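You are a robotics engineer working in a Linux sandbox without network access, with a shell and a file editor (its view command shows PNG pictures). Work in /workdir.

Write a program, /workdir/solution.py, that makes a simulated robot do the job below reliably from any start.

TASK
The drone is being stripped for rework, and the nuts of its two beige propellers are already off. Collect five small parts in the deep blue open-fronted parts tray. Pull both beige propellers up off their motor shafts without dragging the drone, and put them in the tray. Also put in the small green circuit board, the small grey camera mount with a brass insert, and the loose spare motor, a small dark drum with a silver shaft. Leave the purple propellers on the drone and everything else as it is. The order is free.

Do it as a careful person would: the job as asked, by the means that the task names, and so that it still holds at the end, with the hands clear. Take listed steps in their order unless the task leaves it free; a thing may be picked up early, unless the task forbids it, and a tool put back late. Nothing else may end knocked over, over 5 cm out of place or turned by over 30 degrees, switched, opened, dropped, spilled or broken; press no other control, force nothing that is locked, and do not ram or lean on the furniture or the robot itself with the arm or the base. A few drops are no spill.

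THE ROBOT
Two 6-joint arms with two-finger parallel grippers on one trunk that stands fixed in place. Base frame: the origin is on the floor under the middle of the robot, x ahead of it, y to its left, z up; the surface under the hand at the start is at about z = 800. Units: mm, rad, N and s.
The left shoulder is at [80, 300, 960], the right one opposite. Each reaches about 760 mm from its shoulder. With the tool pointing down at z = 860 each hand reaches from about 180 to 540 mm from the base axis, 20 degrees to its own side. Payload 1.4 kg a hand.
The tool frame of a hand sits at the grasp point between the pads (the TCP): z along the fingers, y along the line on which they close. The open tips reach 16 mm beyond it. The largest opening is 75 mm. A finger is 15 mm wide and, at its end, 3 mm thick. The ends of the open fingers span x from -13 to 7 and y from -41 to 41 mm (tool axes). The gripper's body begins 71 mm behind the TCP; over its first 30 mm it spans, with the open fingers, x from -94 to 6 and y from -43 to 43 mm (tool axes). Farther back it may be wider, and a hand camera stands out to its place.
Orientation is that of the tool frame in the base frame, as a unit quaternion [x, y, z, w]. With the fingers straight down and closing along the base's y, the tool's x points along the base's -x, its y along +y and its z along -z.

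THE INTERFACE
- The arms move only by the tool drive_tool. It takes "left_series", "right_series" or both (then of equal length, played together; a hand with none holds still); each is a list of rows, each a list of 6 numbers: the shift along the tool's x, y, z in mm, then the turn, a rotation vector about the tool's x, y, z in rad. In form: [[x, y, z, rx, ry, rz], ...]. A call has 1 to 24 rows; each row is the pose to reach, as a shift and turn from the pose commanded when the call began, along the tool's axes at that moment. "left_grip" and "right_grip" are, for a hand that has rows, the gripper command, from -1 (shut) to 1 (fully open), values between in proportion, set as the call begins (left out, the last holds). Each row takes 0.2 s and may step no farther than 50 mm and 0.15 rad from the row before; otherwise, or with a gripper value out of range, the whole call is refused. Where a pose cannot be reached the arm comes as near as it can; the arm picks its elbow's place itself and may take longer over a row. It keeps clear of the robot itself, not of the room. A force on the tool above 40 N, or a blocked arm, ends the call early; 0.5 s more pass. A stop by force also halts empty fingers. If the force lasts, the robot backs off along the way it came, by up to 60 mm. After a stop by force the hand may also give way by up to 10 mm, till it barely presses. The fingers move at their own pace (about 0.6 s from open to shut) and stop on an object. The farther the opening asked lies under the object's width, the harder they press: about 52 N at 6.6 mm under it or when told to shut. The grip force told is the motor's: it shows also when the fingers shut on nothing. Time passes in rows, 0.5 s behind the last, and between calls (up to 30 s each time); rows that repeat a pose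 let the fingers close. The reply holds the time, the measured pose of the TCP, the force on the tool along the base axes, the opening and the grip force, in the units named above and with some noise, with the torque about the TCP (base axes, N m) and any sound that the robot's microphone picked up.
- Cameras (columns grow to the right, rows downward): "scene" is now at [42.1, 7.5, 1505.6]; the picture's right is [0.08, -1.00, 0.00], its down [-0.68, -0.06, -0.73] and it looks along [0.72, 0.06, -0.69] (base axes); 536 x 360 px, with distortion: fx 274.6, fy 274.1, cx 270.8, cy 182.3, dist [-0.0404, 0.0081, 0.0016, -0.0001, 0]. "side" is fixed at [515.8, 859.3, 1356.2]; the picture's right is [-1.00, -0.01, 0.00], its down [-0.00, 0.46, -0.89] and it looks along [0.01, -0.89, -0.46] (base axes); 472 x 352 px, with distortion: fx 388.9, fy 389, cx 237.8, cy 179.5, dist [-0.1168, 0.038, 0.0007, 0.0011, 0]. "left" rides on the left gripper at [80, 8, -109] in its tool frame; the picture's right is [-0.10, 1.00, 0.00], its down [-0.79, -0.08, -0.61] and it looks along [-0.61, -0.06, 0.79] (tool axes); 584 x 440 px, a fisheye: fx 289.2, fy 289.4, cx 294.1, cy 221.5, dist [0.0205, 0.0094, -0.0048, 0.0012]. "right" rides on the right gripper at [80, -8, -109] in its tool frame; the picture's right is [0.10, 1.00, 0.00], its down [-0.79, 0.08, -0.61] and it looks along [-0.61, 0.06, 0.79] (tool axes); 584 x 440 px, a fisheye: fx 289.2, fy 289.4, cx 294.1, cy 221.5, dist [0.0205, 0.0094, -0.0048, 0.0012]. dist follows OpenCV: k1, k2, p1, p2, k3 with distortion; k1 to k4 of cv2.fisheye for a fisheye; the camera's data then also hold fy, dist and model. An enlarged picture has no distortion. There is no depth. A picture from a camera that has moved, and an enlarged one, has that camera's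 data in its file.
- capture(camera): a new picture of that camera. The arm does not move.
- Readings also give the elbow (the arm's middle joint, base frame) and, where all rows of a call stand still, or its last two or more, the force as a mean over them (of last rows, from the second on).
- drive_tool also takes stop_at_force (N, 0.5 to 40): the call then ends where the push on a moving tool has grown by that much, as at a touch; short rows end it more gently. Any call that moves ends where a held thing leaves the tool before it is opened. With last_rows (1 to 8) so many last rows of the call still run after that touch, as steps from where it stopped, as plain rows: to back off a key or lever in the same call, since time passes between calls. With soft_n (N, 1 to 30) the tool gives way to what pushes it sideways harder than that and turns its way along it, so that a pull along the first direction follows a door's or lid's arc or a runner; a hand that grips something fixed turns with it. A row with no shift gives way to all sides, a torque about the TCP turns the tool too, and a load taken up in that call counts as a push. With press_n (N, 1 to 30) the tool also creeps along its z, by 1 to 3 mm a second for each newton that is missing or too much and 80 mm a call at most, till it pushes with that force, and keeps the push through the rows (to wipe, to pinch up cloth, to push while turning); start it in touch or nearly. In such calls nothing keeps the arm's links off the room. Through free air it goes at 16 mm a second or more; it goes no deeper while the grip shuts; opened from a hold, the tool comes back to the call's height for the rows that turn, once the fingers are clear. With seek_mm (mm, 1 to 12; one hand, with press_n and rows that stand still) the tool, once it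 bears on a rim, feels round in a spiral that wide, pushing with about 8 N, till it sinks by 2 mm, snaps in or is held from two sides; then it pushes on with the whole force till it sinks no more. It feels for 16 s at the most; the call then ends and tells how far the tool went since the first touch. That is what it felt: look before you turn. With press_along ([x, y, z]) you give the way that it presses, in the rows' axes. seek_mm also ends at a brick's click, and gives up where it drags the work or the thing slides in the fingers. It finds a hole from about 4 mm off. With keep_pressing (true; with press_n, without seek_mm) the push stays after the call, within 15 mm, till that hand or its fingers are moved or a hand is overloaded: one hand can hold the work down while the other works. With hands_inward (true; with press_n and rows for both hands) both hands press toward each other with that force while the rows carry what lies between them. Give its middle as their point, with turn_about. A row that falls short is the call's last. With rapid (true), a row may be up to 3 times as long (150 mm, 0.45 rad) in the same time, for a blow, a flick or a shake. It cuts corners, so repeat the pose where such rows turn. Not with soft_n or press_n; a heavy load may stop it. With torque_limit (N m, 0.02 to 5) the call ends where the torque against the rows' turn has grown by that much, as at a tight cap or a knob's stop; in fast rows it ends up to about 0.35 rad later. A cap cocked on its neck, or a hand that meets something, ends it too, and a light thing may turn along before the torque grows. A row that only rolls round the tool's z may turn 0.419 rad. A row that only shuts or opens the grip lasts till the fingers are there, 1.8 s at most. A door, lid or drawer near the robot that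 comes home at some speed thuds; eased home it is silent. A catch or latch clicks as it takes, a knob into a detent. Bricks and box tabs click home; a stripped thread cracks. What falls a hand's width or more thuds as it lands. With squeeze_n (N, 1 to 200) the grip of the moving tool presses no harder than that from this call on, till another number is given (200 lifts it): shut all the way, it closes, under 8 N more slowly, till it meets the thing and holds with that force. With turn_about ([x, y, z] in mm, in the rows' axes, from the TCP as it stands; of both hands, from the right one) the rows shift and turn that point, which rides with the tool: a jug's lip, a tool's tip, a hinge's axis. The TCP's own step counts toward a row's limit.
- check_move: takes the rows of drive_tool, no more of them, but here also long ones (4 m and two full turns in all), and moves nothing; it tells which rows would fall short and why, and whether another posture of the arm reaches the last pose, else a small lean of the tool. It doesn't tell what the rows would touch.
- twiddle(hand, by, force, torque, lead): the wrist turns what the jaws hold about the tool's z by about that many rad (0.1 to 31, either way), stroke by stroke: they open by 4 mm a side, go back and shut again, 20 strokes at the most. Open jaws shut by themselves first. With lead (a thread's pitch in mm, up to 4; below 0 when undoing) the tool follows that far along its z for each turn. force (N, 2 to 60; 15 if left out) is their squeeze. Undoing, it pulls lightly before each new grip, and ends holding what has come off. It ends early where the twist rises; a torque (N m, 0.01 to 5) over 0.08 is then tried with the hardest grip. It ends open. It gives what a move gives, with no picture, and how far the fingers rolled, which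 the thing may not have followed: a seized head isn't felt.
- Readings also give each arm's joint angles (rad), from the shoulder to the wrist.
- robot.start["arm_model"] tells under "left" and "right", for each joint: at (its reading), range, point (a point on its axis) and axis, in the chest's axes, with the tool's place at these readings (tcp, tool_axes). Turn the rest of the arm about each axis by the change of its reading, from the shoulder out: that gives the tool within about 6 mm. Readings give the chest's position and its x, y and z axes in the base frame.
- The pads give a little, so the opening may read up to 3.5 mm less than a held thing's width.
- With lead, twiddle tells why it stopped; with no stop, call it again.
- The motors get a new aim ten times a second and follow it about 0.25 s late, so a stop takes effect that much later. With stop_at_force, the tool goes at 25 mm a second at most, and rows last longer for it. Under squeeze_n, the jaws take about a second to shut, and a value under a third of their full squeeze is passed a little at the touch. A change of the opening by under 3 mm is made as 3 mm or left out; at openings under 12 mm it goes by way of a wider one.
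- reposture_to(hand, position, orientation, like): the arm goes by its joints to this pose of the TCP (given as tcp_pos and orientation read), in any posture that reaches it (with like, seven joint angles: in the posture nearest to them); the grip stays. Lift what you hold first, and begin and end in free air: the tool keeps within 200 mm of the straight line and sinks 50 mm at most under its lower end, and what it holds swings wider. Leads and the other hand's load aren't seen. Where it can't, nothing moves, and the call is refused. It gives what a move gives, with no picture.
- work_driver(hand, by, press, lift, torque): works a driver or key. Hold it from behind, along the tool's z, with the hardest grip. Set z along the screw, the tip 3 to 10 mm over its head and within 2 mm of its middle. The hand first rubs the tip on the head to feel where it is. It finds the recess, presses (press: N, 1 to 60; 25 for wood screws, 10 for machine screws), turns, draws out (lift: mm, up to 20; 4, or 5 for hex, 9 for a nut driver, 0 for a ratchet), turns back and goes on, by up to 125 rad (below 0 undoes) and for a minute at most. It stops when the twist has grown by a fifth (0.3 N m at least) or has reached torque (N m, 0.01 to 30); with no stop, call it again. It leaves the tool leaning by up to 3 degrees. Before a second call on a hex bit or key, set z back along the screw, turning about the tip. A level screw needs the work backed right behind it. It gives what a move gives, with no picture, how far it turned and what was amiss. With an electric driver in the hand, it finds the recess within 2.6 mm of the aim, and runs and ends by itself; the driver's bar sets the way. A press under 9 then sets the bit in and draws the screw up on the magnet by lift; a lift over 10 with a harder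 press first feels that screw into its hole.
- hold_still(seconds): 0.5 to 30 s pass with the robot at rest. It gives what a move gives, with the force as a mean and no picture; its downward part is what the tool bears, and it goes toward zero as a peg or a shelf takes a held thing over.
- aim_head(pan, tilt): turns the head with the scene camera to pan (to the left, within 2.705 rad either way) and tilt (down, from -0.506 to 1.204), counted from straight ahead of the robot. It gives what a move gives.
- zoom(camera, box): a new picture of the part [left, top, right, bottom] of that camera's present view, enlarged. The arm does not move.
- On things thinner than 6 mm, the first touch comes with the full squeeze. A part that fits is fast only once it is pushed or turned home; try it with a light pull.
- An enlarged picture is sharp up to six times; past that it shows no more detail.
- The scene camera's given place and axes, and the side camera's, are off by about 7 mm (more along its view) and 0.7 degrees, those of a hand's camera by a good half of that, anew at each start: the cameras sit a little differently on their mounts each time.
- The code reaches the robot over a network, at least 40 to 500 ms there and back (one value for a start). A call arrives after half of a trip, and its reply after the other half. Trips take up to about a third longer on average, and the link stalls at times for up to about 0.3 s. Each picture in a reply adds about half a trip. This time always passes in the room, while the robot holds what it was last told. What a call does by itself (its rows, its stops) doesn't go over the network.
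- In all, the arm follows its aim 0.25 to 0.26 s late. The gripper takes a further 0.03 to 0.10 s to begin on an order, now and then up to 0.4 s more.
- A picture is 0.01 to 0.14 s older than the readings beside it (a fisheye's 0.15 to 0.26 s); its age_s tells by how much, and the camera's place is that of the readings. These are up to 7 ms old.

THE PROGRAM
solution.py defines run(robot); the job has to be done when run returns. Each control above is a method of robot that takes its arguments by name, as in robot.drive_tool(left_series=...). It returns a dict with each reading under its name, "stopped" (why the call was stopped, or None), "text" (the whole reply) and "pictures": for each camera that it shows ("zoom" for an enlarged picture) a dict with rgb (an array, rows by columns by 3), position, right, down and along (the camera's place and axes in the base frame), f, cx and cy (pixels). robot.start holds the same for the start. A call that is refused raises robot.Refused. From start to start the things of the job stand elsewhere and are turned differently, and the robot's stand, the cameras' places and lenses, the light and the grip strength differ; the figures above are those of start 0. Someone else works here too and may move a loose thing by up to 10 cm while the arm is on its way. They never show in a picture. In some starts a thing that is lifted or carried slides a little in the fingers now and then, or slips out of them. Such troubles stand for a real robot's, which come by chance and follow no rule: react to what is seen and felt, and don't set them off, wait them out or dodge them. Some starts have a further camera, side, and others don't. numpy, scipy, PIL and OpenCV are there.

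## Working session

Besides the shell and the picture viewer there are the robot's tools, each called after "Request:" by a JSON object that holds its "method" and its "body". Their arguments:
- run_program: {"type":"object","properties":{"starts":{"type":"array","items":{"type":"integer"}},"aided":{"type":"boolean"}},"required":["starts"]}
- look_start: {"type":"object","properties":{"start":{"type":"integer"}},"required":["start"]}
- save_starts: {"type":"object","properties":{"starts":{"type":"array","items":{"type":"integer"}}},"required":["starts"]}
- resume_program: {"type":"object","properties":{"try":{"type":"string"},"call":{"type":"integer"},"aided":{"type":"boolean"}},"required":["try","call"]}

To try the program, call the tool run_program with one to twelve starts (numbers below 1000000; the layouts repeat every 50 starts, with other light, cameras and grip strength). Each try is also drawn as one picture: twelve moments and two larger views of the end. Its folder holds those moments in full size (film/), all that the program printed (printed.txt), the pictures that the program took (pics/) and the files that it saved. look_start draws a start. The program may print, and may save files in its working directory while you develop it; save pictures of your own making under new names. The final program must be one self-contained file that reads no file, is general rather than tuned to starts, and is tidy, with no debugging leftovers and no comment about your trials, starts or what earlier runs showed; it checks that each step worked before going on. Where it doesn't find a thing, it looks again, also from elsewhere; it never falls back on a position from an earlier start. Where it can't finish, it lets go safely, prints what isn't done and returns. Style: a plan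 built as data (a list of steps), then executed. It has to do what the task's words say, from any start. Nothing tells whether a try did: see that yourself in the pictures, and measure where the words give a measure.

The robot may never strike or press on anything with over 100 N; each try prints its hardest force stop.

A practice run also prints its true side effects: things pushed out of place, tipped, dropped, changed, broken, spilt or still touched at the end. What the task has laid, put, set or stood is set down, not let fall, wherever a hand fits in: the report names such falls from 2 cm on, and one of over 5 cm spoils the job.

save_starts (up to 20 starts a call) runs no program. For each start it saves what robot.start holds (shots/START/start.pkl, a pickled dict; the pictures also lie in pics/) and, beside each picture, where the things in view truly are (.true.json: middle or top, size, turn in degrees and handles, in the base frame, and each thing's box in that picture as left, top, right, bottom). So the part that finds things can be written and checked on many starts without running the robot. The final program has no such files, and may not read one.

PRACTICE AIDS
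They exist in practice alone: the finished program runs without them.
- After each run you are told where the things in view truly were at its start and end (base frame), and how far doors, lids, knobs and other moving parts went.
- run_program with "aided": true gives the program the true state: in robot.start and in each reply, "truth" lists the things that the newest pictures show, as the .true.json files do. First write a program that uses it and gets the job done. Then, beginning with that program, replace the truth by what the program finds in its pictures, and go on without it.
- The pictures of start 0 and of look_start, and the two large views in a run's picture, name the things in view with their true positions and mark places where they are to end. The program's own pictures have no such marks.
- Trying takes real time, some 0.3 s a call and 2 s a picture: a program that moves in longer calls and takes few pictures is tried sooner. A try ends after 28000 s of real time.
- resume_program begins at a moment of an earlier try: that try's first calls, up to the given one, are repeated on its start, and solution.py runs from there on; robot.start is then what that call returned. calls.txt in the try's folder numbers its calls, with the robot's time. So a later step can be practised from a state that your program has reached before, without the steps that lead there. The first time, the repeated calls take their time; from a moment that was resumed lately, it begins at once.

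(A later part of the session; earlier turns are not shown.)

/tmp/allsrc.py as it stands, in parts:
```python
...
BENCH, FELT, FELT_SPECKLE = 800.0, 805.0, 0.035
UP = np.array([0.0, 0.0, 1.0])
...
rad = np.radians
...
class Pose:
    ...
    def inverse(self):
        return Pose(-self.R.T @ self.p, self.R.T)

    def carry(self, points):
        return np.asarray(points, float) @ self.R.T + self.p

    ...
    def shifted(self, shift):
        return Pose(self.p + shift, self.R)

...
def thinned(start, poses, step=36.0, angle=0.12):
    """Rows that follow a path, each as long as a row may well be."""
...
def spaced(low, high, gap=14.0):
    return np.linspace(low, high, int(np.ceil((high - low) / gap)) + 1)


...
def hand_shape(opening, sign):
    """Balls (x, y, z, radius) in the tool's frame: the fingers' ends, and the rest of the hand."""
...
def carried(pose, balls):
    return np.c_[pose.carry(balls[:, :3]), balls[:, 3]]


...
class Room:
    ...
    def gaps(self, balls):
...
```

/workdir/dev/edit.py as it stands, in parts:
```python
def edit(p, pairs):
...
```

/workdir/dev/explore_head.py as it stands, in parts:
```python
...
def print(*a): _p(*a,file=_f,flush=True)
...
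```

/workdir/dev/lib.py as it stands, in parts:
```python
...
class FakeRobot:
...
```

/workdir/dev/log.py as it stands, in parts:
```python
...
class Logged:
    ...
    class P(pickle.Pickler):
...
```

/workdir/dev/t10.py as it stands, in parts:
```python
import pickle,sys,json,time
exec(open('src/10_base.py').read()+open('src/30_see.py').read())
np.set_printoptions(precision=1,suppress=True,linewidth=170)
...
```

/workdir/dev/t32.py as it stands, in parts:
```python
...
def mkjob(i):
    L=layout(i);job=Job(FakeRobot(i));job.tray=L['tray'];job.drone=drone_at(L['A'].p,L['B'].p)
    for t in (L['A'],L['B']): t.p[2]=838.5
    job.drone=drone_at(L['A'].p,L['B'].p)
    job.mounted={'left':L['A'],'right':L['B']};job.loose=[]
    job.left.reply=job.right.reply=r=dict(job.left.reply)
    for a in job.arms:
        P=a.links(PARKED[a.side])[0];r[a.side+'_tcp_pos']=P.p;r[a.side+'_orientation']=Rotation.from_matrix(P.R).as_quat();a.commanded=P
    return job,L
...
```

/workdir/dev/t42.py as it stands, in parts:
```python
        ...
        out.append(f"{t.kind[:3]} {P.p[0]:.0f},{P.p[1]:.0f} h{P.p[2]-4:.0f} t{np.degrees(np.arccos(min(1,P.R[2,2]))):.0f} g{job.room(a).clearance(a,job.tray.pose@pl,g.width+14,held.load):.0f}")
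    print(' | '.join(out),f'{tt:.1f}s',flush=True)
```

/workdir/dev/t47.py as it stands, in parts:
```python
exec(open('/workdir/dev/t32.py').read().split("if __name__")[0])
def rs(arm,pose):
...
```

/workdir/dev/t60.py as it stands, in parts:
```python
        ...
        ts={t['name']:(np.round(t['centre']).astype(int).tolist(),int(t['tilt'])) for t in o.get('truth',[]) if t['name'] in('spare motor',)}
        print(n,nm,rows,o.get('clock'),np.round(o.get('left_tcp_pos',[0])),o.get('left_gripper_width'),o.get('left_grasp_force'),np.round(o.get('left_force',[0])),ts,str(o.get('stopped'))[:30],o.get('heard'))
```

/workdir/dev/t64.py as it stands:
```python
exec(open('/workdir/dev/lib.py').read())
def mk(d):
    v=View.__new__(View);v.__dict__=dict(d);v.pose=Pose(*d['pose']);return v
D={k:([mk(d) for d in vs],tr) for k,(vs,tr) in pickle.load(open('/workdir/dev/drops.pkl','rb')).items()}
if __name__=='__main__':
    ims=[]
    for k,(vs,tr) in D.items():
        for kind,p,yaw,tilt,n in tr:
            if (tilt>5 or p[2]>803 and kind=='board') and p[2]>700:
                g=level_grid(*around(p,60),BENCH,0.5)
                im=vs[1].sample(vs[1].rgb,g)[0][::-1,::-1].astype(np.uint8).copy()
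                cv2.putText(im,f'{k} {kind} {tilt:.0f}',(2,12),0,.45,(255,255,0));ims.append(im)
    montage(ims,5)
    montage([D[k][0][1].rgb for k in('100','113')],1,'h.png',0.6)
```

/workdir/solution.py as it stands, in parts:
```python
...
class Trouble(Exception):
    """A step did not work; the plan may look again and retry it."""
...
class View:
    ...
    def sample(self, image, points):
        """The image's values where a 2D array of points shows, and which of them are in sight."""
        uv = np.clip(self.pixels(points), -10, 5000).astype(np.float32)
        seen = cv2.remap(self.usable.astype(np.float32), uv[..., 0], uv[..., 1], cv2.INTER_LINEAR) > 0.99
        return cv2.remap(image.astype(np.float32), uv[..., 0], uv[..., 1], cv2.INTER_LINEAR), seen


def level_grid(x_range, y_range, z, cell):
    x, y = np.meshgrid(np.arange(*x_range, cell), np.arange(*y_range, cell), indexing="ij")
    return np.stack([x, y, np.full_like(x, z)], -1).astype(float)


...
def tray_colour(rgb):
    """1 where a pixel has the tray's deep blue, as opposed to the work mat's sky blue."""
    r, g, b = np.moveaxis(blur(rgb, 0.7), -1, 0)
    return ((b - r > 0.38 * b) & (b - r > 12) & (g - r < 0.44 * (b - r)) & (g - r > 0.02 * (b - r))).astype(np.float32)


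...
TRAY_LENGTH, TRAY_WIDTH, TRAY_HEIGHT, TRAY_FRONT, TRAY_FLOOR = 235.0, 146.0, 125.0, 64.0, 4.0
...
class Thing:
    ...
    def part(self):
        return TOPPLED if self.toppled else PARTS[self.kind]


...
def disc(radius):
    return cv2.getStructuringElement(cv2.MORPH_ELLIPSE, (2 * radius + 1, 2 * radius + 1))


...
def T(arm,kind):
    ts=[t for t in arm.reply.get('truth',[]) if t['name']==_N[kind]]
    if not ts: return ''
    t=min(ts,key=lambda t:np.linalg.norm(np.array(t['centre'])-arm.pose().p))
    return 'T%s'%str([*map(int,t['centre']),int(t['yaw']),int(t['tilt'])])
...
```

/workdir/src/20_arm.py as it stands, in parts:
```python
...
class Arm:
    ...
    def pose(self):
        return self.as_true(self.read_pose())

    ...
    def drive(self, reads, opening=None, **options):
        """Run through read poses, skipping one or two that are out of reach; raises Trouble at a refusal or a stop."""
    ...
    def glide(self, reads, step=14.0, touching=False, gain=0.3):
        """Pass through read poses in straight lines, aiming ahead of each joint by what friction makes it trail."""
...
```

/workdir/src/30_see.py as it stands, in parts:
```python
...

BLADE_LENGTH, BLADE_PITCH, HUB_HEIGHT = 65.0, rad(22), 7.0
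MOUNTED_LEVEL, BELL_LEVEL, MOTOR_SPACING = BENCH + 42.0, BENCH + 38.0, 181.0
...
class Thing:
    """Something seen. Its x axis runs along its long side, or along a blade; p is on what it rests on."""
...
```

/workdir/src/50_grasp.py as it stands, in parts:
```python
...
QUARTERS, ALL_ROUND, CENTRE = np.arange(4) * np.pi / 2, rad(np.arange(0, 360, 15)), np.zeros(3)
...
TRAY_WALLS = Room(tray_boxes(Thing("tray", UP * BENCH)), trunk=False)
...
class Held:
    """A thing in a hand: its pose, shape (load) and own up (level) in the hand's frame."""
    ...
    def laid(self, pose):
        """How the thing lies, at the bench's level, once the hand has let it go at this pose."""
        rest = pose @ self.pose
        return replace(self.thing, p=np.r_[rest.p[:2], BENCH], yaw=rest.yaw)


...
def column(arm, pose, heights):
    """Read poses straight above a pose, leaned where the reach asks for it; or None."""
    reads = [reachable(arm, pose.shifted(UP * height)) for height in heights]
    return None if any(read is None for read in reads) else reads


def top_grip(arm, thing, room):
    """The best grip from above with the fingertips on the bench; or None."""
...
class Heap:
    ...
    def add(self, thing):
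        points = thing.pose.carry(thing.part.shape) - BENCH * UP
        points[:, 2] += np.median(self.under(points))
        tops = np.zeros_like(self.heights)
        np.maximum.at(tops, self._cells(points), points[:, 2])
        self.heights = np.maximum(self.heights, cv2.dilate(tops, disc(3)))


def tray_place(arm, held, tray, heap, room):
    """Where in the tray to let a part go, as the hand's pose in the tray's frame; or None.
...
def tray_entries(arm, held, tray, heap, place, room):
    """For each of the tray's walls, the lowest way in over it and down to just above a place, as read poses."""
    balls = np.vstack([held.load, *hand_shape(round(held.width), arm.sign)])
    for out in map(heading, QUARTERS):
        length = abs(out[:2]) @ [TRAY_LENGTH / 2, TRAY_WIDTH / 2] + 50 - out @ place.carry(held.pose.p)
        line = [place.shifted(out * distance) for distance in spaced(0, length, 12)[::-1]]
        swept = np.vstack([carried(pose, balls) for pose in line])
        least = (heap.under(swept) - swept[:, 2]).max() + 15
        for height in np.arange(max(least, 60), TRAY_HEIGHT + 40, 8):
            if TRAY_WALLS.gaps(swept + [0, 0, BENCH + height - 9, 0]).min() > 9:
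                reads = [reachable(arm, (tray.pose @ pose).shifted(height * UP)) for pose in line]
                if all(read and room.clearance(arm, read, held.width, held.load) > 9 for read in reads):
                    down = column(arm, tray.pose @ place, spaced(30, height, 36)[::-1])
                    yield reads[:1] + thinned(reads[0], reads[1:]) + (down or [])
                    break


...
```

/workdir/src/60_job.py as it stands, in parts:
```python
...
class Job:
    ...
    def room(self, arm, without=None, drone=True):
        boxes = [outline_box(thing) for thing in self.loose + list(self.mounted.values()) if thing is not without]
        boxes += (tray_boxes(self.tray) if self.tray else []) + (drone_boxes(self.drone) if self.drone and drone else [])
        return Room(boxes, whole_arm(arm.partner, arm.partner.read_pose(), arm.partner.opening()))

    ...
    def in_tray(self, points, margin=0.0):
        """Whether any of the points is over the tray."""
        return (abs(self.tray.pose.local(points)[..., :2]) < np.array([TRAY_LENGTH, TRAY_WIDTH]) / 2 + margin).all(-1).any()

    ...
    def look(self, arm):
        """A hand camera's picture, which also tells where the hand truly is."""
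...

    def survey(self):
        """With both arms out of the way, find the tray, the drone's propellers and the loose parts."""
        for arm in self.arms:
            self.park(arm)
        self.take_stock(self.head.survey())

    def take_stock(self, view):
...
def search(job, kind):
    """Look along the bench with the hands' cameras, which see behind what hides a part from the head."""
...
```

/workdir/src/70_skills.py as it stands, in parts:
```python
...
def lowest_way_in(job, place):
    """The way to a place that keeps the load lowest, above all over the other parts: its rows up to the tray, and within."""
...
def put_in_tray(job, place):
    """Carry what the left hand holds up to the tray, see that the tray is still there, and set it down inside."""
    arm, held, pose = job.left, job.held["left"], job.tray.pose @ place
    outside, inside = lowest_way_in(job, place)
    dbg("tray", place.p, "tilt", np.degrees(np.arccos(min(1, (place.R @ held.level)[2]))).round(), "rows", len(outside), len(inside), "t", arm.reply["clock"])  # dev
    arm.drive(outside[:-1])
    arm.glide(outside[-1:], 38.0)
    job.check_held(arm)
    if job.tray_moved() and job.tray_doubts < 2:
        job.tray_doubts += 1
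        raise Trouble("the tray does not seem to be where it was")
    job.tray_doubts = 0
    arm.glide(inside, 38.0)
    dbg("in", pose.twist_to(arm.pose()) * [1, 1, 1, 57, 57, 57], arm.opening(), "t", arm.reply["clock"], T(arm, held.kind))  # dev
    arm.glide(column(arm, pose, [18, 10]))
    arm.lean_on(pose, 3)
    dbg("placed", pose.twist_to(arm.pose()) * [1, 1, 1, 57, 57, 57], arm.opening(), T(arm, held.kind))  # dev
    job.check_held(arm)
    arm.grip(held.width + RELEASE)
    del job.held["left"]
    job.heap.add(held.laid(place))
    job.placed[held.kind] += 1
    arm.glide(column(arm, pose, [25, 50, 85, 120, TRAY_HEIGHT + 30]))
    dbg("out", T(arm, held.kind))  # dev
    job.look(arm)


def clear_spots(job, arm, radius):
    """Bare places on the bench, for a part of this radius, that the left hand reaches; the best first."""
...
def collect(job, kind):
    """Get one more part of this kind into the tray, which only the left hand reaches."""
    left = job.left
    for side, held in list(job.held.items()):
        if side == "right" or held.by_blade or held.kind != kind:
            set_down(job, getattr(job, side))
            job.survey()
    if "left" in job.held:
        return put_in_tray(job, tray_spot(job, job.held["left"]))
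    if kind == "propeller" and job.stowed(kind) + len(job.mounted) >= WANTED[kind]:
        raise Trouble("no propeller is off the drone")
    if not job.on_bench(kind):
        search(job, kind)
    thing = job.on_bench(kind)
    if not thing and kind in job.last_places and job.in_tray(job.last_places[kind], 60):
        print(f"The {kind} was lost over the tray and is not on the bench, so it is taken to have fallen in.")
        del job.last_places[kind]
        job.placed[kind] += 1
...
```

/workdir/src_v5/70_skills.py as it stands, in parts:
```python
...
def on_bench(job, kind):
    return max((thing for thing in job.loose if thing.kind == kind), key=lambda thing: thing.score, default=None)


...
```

```bash
cd /workdir && python3 - <<'E'
exec(open('/workdir/dev/edit.py').read())
edit('src/70_skills.py',[('''    arm.drive(outside[:-1])
    arm.glide(outside[-1:], 38.0)
''','''    arm.glide(outside, 38.0)
''')])
E
cat > dev/t66.py <<'E'
import sys
__name__='x'
exec(open('/workdir/dev/t32.py').read())
def put(a,P):
    r=a.reply;r[a.side+'_tcp_pos']=P.p;r[a.side+'_orientation']=Rotation.from_matrix(P.R).as_quat();a.commanded=P
tot=[]
for i in map(int,sys.argv[1:]) if len(sys.argv)>1 else range(29):
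    job,L=mkjob(i);out=[f"{i:2d} {np.degrees(job.tray.yaw)%360:3.0f}"];a=job.left
    job.loose=[replace(L[k],p=np.r_[L[k].p[:2],800]) for k in('motor','mount','board') if k in L]
    tt=0
    for n,t in enumerate(list(job.loose)+[None,None]):
        job.held={}
        if t is None:
            t=Thing('propeller',clear_spots(job,job.right,65)[0],0);g=top_grip(a,t,job.room(a))
        else:
            g=top_grip(a,t,job.room(a,t));job.loose=[o for o in job.loose if o is not t]
            if not g: t=replace(t,p=clear_spots(job,job.right,25)[0]);g=top_grip(a,t,job.room(a))
        if not g: out.append('nogrip');continue
        held=Held(t,g.pose.inverse()@t.pose,g.width)
        pl=tray_place(a,held,job.tray,job.heap,job.room(a))
        if not pl: out.append('NONE');continue
        put(a,g.pose);a.reply['left_gripper_width']=g.width;job.held['left']=held;t0=time.process_time()
        try: o,ins=lowest_way_in(job,pl)
        except Trouble as e: out.append('NOWAY');continue
        tt=max(tt,time.process_time()-t0)
        Z=[r.carry(held.pose.p) for r in o+ins];ex=[z[2]-800 for z in Z if job.in_tray(z) and z[2]>850]
        tot.append((n,len(ex),max(ex+[0]),max(z[2] for z in Z)-800))
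        job.heap.add(held.laid(pl))
        out.append(f"{t.kind[:3]} {len(o)}+{len(ins)} ex{len(ex)} h{max(ex+[0]):.0f}/{max(z[2] for z in Z)-800:.0f}")
    print(' | '.join(out),f'{tt:.1f}s',flush=True)
tot=np.array(tot);print([tot[tot[:,0]==n].mean(0) for n in range(5)])
E
time python3 dev/t66.py
```

```text
 0  77 | mot 17+9 ex7 h145/146 | mou 16+9 ex7 h144/172 | boa 35+8 ex6 h148/148 | pro 19+9 ex7 h156/227 | pro 19+9 ex7 h159/228 1.0s
 1  61 | mot 13+9 ex7 h146/177 | mou 20+9 ex7 h145/222 | boa 17+8 ex6 h148/166 | pro 21+9 ex7 h156/223 | pro 21+9 ex7 h151/220 1.0s
 2  90 | mot 9+12 ex10 h145/192 | mou 7+11 ex9 h145/145 | boa 13+8 ex6 h148/148 | pro 17+9 ex7 h148/203 | pro 17+8 ex6 h143/201 1.3s
 3 263 | mot 27+6 ex4 h88/120 | mou 10+7 ex5 h90/90 | boa 8+9 ex7 h89/89 | pro 18+9 ex7 h156/238 | pro 17+9 ex7 h145/145 0.9s
 4  28 | mou 25+6 ex4 h90/192 | boa 15+10 ex8 h92/176 | pro 10+9 ex8 h168/177 | pro 10+9 ex8 h170/180 1.0s
 5  38 | mot 27+9 ex7 h147/148 | mou 13+9 ex7 h151/151 | boa 28+9 ex7 h148/235 | pro 11+9 ex8 h171/187 | pro 11+8 ex7 h169/188 1.5s
 6 163 | mot 24+9 ex7 h145/189 | mou 10+9 ex7 h146/146 | boa 7+9 ex7 h151/151 | pro 9+9 ex7 h148/162 | pro 9+8 ex6 h146/161 1.2s
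 7 196 | mot 8+9 ex7 h145/145 | mou 17+9 ex7 h146/146 | boa 22+8 ex7 h154/211 | pro 9+9 ex7 h155/167 | pro 9+8 ex6 h149/163 1.3s
 8  72 | mot 21+6 ex4 h88/175 | mou 13+9 ex7 h144/168 | boa 15+9 ex7 h147/168 | pro 19+9 ex7 h148/206 | pro 19+8 ex6 h146/204 1.1s
 9 184 | mot 27+9 ex7 h144/185 | mou 23+9 ex7 h144/144 | boa 10+9 ex7 h152/152 | pro 9+9 ex7 h148/166 | pro 9+8 ex6 h146/161 1.1s
10 277 | mot 18+9 ex7 h144/217 | mou 19+9 ex7 h149/176 | boa 12+10 ex8 h90/167 | pro 17+8 ex6 h149/176 | pro 17+8 ex6 h149/176 1.1s
11  19 | mot 14+6 ex4 h90/190 | mou 6+9 ex7 h148/148 | boa 13+8 ex6 h148/189 | pro 9+8 ex7 h160/174 | pro 9+8 ex7 h160/174 0.9s
12 273 | mot 43+9 ex7 h147/168 | mou 27+9 ex7 h147/173 | boa 17+10 ex8 h90/90 | pro 18+8 ex6 h143/206 | pro 18+8 ex6 h143/206 0.9s
13 205 | mou 27+6 ex4 h89/174 | boa 27+9 ex7 h148/174 | pro 10+9 ex7 h147/169 | pro 13+8 ex6 h143/198 0.9s
14 283 | mot 12+9 ex7 h144/174 | mou 19+9 ex7 h146/220 | boa 19+9 ex7 h147/177 | pro 19+9 ex7 h155/183 | pro 18+8 ex6 h150/223 0.9s
15 108 | mot 17+12 ex10 h144/144 | mou 23+9 ex7 h146/194 | boa 14+9 ex7 h147/177 | pro 15+10 ex8 h148/163 | pro 15+9 ex7 h146/161 1.0s
16 123 | mot 15+9 ex7 h145/194 | mou 10+9 ex7 h144/163 | boa 23+9 ex7 h153/153 | pro 12+9 ex7 h148/181 | pro 13+9 ex7 h155/175 1.0s
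17 285 | mot 37+9 ex8 h211/215 | mou 27+9 ex7 h147/175 | boa 11+10 ex8 h92/92 | pro 19+8 ex6 h143/211 | pro 19+8 ex6 h143/211 1.0s
18 163 | mot 13+9 ex7 h146/149 | mou 8+9 ex7 h144/144 | boa 10+9 ex7 h151/151 | pro 10+9 ex7 h148/168 | pro 10+9 ex7 h155/170 1.0s
19 294 | mot 43+9 ex8 h168/171 | mou 18+9 ex7 h144/215 | boa 18+10 ex8 h92/92 | pro 19+8 ex7 h154/182 | pro 19+8 ex7 h157/183 0.9s
20 332 | mot 14+6 ex4 h90/138 | mou 10+9 ex7 h149/149 | boa 17+9 ex7 h148/165 | pro 12+10 ex9 h147/181 | pro 12+10 ex9 h142/178 0.9s
21 344 | mot 15+7 ex5 h92/184 | mou 12+9 ex7 h152/152 | boa 15+9 ex7 h147/148 | pro 11+8 ex7 h160/160 | pro 11+8 ex7 h160/160 0.8s
22  73 | mot 16+9 ex7 h148/181 | mou 14+9 ex7 h150/151 | boa 27+8 ex6 h148/148 | pro 19+9 ex7 h158/228 | pro 19+9 ex7 h158/228 0.9s
23 279 | mot 18+9 ex7 h145/231 | mou 20+8 ex6 h151/186 | boa 20+9 ex7 h149/234 | pro 20+9 ex7 h155/200 | pro 18+8 ex6 h150/193 0.9s
24 247 | mot 14+7 ex5 h89/89 | mou 13+8 ex6 h90/124 | boa 22+9 ex7 h94/94 | pro 16+8 ex6 h151/231 | pro 16+8 ex6 h151/231 1.0s
25 210 | mot 11+9 ex7 h145/145 | mou 22+6 ex4 h96/233 | boa 23+9 ex7 h148/148 | pro 9+9 ex7 h147/167 | pro 9+8 ex6 h145/165 1.0s
26 113 | mot 15+13 ex11 h144/146 | mou 18+11 ex9 h146/170 | boa 14+9 ex7 h149/206 | pro 16+9 ex7 h148/199 | pro 16+8 ex6 h146/198 1.1s
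27 213 | mot 30+6 ex4 h88/142 | mou 23+7 ex5 h90/98 | boa 23+8 ex6 h91/176 | pro 10+9 ex7 h148/166 | pro 10+8 ex6 h146/164 0.9s
28 258 | mot 13+6 ex4 h88/164 | mou 28+9 ex7 h146/146 | boa 20+8 ex6 h93/93 | pro 17+9 ex7 h148/210 | pro 17+8 ex6 h146/209 0.9s
[array([  0. ,   6.4, 129. , 168.5]), array([  1. ,   6.9, 137.2, 163.8]), array([  2. ,   6.9, 133.7, 155.6]), array([  3. ,   7. , 152.1, 191.2]), array([  4. ,   6.5, 150.2, 188. ])]
real	3m35.204s
user	3m22.815s
sys	0m11.482s
```

```bash
cd /workdir && python3 - <<'E'
exec(open('/workdir/dev/edit.py').read())
edit('src/50_grasp.py',[('''    """For each of the tray's walls, the lowest way in over it and down to just above a place, as read poses."""
    balls = np.vstack([held.load, *hand_shape(round(held.width), arm.sign)])
''','''    """For each of the tray's walls, the lowest way in over it and down to just above a place, as read poses.

    The arm cuts corners, so it pauses before it goes down with a load that nearly fills the tray.
    """
    balls = np.vstack([held.load, *hand_shape(round(held.width), arm.sign)])
    pause = TRAY_WALLS.gaps(carried(place.shifted(BENCH * UP), held.load)).min() < 24
'''),
('''                    down = column(arm, tray.pose @ place, spaced(30, height, 36)[::-1])
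                    yield reads[:1] + thinned(reads[0], reads[1:]) + (down or [])
''','''                    down = column(arm, tray.pose @ place, spaced(30, height, 42)[-1 if pause else -2::-1])
                    yield reads[:1] + thinned(reads[0], reads[1:], 45.0) + (down or [])
''')])
edit('src/70_skills.py',[('arm.glide(inside, 38.0)','arm.glide(inside, 45.0)')])
E
python3 dev/t66.py 2 3 15 26
cat > dev/t67.py <<'E'
exec(open('/workdir/dev/t64.py').read().split("if __name__")[0])
dbg=lambda *a:None
for k,(vs,tr) in D.items():
    job=Job(FakeRobot(0));job.head=type('H',(),{'wide':vs[0]})
    job.take_stock(vs[0]);print(k,'first',[(t.kind,round(float(t.score),2)) for t in job.loose])
    off=None
    job.last_places={kind:p+[50,50,100] for kind,p,*_ in tr}
    t0=time.process_time();job.take_stock(vs[1]);dt=time.process_time()-t0
    for kind,p,yaw,tilt,n in tr:
        t=job.on_bench(kind)
        print('   ',kind,p,tilt,t and ((t.p-p),t.toppled,round(float(t.score),2)))
    print('    n',len(job.loose),round(dt,1))
E
python3 dev/t67.py
```

```text
 2  90 | mot 9+10 ex8 h145/192 | mou 7+8 ex6 h145/145 | boa 13+7 ex5 h148/148 | pro 17+7 ex5 h148/203 | pro 17+7 ex5 h143/201 1.4s
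 3 263 | mot 27+6 ex4 h88/120 | mou 10+6 ex4 h90/90 | boa 8+7 ex5 h89/89 | pro 17+8 ex6 h148/148 | pro 17+8 ex6 h145/145 1.0s
15 108 | mot 17+10 ex8 h144/144 | mou 23+6 ex4 h146/194 | boa 14+7 ex5 h147/177 | pro 15+9 ex7 h148/163 | pro 15+9 ex7 h146/161 1.0s
26 113 | mot 15+11 ex9 h144/146 | mou 18+8 ex6 h146/170 | boa 14+6 ex4 h149/206 | pro 16+7 ex5 h148/199 | pro 16+7 ex5 h146/198 1.2s
[array([  0. ,   7.2, 130.4, 150.4]), array([  1. ,   5. , 131.6, 149.7]), array([  2. ,   4.8, 133.2, 154.9]), array([  3. ,   5.8, 148.1, 178.4]), array([  4. ,   5.8, 145. , 176.1])]
100 first [('mount', 1.86), ('motor', 1.56), ('board', 0.48)]
    motor [507. 639. 814.] 90.0 (array([-23.6, -10.7, -14. ]), True, 0.0)
    mount [518. 528. 810.] 135.0 (array([-22.3,   5.1, -10. ]), True, 0.0)
    board [501.  60. 801.] 180.0 (array([-16.2,   3.6,  -1. ]), False, 0.51)
    n 3 7.5
102 first [('mount', 1.85), ('motor', 1.49), ('board', 0.46)]
    motor [444. 703. 814.] 90.0 None
    mount [108.   5. 149.] 129.0 None
    board [492.  83. 801.] 0.0 (array([ 9.1,  5.1, -1. ]), False, 0.45)
    n 1 7.9
103 first [('mount', 1.7), ('motor', 1.59), ('board', 0.43)]
    motor [593. 235. 802.] 0.0 (array([ 5.5, -4.5, -2. ]), False, 1.82)
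    mount [495.  89. 807.] 0.0 (array([ 6.4, -4.7, -7. ]), False, 1.71)
    board [409. 241. 801.] 0.0 (array([ 5.5, -2. , -1. ]), False, 0.42)
    n 3 9.4
105 first [('mount', 1.83), ('motor', 1.49), ('board', 0.55)]
    motor [519. 551. 802.] 0.0 (array([ -3.5, -17.5,  -2. ]), False, 1.52)
    mount [ 516. -139.  807.] 0.0 (array([ 7.7, -1. , -7. ]), False, 1.83)
    board [493.  82. 801.] 0.0 (array([ 4.1, -3.1, -1. ]), False, 0.53)
    n 3 9.9
107 first [('mount', 1.76), ('motor', 1.77), ('board', 0.46)]
    mount [448. -28. 807.] 0.0 (array([ 0.2, 15.2, -7. ]), False, 1.77)
    board [626. 176. 806.] 180.0 (array([-0.2, 15.5, -1. ]), False, 0.64)
    n 3 10.1
109 first [('mount', 1.87), ('motor', 1.63), ('board', 0.68)]
    mount [477. 768. 811.] 144.0 None
    board [ 428. -170.  801.] 180.0 (array([-6.7, -1.5, -1. ]), False, 0.64)
    n 2 9.4
111 first [('mount', 1.89), ('motor', 1.48), ('board', 0.61)]
    motor [611. 536. 802.] 0.0 (array([-21.5, -18. ,  -2. ]), False, 1.14)
    mount [567. 123. 807.] 0.0 (array([-9.6, -5.2, -7. ]), False, 1.88)
    board [599. 490. 801.] 180.0 (array([-16.3, -13.2,  -1. ]), False, 0.66)
    n 3 9.7
113 first [('mount', 1.82), ('motor', 1.72), ('board', 0.55)]
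    motor [570. 622. 814.] 90.0 (array([  5.2,  13.2, -14. ]), True, 0.0)
    mount [507.   8. 807.] 0.0 (array([ 4.6, 13.2, -7. ]), False, 1.89)
    board [647. 103. 803.] 172.0 (array([-5.6, 10.7, -3. ]), True, 0.0)
    n 3 9.1
115 first [('mount', 1.87), ('motor', 1.6), ('board', 0.57)]
    motor [504.  75. 802.] 0.0 (array([ -7. , -16.5,  -2. ]), False, 1.69)
    mount [531. 154. 810.] 135.0 (array([ -6.4, -17.5, -10. ]), True, 0.0)
    board [561.  95. 801.] 0.0 (array([ -6.5, -16.3,  -1. ]), False, 0.55)
    n 3 9.7
120 first [('mount', 1.83), ('motor', 1.82), ('board', 0.48)]
    motor [656. 248. 805.] 15.0 (array([ 3.5, -2.5, -5. ]), False, 1.07)
    mount [505.  30. 811.] 144.0 (array([  7.1,  -1.6, -11. ]), True, 0.0)
    board [551. 170. 801.] 0.0 (array([ 6.8, -1.5, -1. ]), False, 0.47)
    n 3 8.3
```

```bash
cd /workdir && python3 - <<'E'
exec(open('/workdir/dev/edit.py').read())
edit('src/50_grasp.py',[('''    """For each of the tray's walls, the lowest way in over it and down to just above a place, as read poses.
''','''    """From each side of the tray, the lowest way in over its wall and down to just above a place, as read poses.
'''),
('''    for out in map(heading, QUARTERS):
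        length = abs(out[:2]) @ [TRAY_LENGTH / 2, TRAY_WIDTH / 2] + 50 - out @ place.carry(held.pose.p)
''','''    for out in map(heading, ALL_ROUND[::3]):
        to_walls = np.array([TRAY_LENGTH, TRAY_WIDTH]) / 2 - np.sign(out[:2]) * place.carry(held.pose.p)[:2]
        length = ((to_walls + 50) / np.maximum(abs(out[:2]), 1e-6)).min()
''')])
edit('src/60_job.py',[('''    def survey(self):''','''    def shows_in_tray(self, arm, thing):
        """Whether a hand's camera sees something other than the tray's blue where the thing should lie."""
        view = self.look(arm)
        other, seen = view.sample(cv2.dilate(1 - tray_colour(view.rgb), disc(3)), thing.pose.carry(thing.part.shape)[None])
        dbg("shows", seen.mean().round(2), other[seen].mean().round(2), view.sample(cv2.dilate(1 - tray_colour(view.rgb), disc(3)), self.tray.pose.carry(level_grid((-90, 100), (-60, 61), 4, 6)))[0].mean().round(2))  # dev
        return not seen.any() or other[seen].mean() > 0.25

    def survey(self):''')])
edit('src/70_skills.py',[('''    dbg("out", T(arm, held.kind))  # dev
    job.look(arm)
''','''    dbg("out", T(arm, held.kind))  # dev
    if not job.shows_in_tray(arm, held.laid(pose)):
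        raise Trouble(f"the {held.kind} does not show where it was set down")
''')])
E
python3 dev/t66.py 2 15 26
cat > dev/final.py <<'E'
"""Builds the final solution.py from src without the development lines."""
import ast,glob,re
src=''.join(open(f).read() for f in sorted(glob.glob('/workdir/src/[1-8]*.py')))
out=''.join(l for l in src.splitlines(True) if not l.rstrip().endswith('# dev'))
tree=ast.parse(out)
assert not re.search(r'\b(dbg|checkpoint|resumed|T)\(',out)
used={n.id for n in ast.walk(tree) if isinstance(n,ast.Name) and isinstance(n.ctx,ast.Load)}|{n.attr for n in ast.walk(tree) if isinstance(n,ast.Attribute) and isinstance(n.ctx,ast.Load)}
made={n.id for n in ast.walk(tree) if isinstance(n,ast.Name) and isinstance(n.ctx,ast.Store)}|{n.attr for n in ast.walk(tree) if isinstance(n,ast.Attribute) and isinstance(n.ctx,ast.Store)}
made|={n.name for n in ast.walk(tree) if isinstance(n,(ast.FunctionDef,ast.ClassDef))}|{(a.asname or a.name) for n in ast.walk(tree) if isinstance(n,(ast.Import,ast.ImportFrom)) for a in n.names}
print('unused:',sorted(m for m in made-used if not m.startswith('_') and m!='run'))
for f in [n for n in ast.walk(tree) if isinstance(n,ast.FunctionDef)]:
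    ld={n.id for n in ast.walk(f) if isinstance(n,ast.Name) and isinstance(n.ctx,ast.Load)}
    st={n.id for n in ast.walk(f) if isinstance(n,ast.Name) and isinstance(n.ctx,ast.Store)}|{a.arg for a in f.args.args}
    if st-ld-{'_','self'}: print(' unused in',f.name,st-ld-{'_'})
print(len(out.splitlines()),'lines; longest',max(map(len,out.splitlines())))
open('/workdir/solution.py','w').write(out)
E
python3 dev/final.py; dev/build.sh
```

```text
 2  90 | mot 9+10 ex8 h145/192 | mou 11+8 ex6 h145/184 | boa 13+7 ex5 h148/148 | pro 17+7 ex5 h148/203 | pro 17+7 ex5 h143/201 3.2s
15 108 | mot 17+10 ex8 h144/144 | mou 23+6 ex4 h146/194 | boa 14+7 ex5 h147/177 | pro 15+9 ex7 h156/178 | pro 15+9 ex7 h154/177 2.2s
26 113 | mot 15+11 ex9 h144/146 | mou 18+8 ex6 h146/170 | boa 14+6 ex4 h149/206 | pro 16+7 ex5 h148/199 | pro 16+7 ex5 h146/198 2.6s
[array([  0. ,   8.3, 144.5, 160.6]), array([  1. ,   5.3, 145.4, 182.6]), array([  2. ,   4.7, 148. , 177. ]), array([  3. ,   5.7, 150.9, 193.6]), array([  4. ,   5.7, 147.9, 191.9])]
unused: ['BLADE_LENGTH']
1825 lines; longest 147
```

```bash
cd /workdir && python3 - <<'E'
exec(open('/workdir/dev/edit.py').read())
edit('src/50_grasp.py',[('''    for out in map(heading, ALL_ROUND[::3]):
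        to_walls = np.array([TRAY_LENGTH, TRAY_WIDTH]) / 2 - np.sign(out[:2]) * place.carry(held.pose.p)[:2]
        length = ((to_walls + 50) / np.maximum(abs(out[:2]), 1e-6)).min()
''','''    for out in map(heading, QUARTERS):
        length = abs(out[:2]) @ [TRAY_LENGTH / 2, TRAY_WIDTH / 2] + 50 - out @ place.carry(held.pose.p)
''')])
edit('src/30_see.py',[('BLADE_LENGTH, BLADE_PITCH, HUB_HEIGHT = 65.0, rad(22), 7.0','BLADE_PITCH, HUB_HEIGHT = rad(22), 7.0')])
E
dev/build.sh
```

```text
(no output)
```

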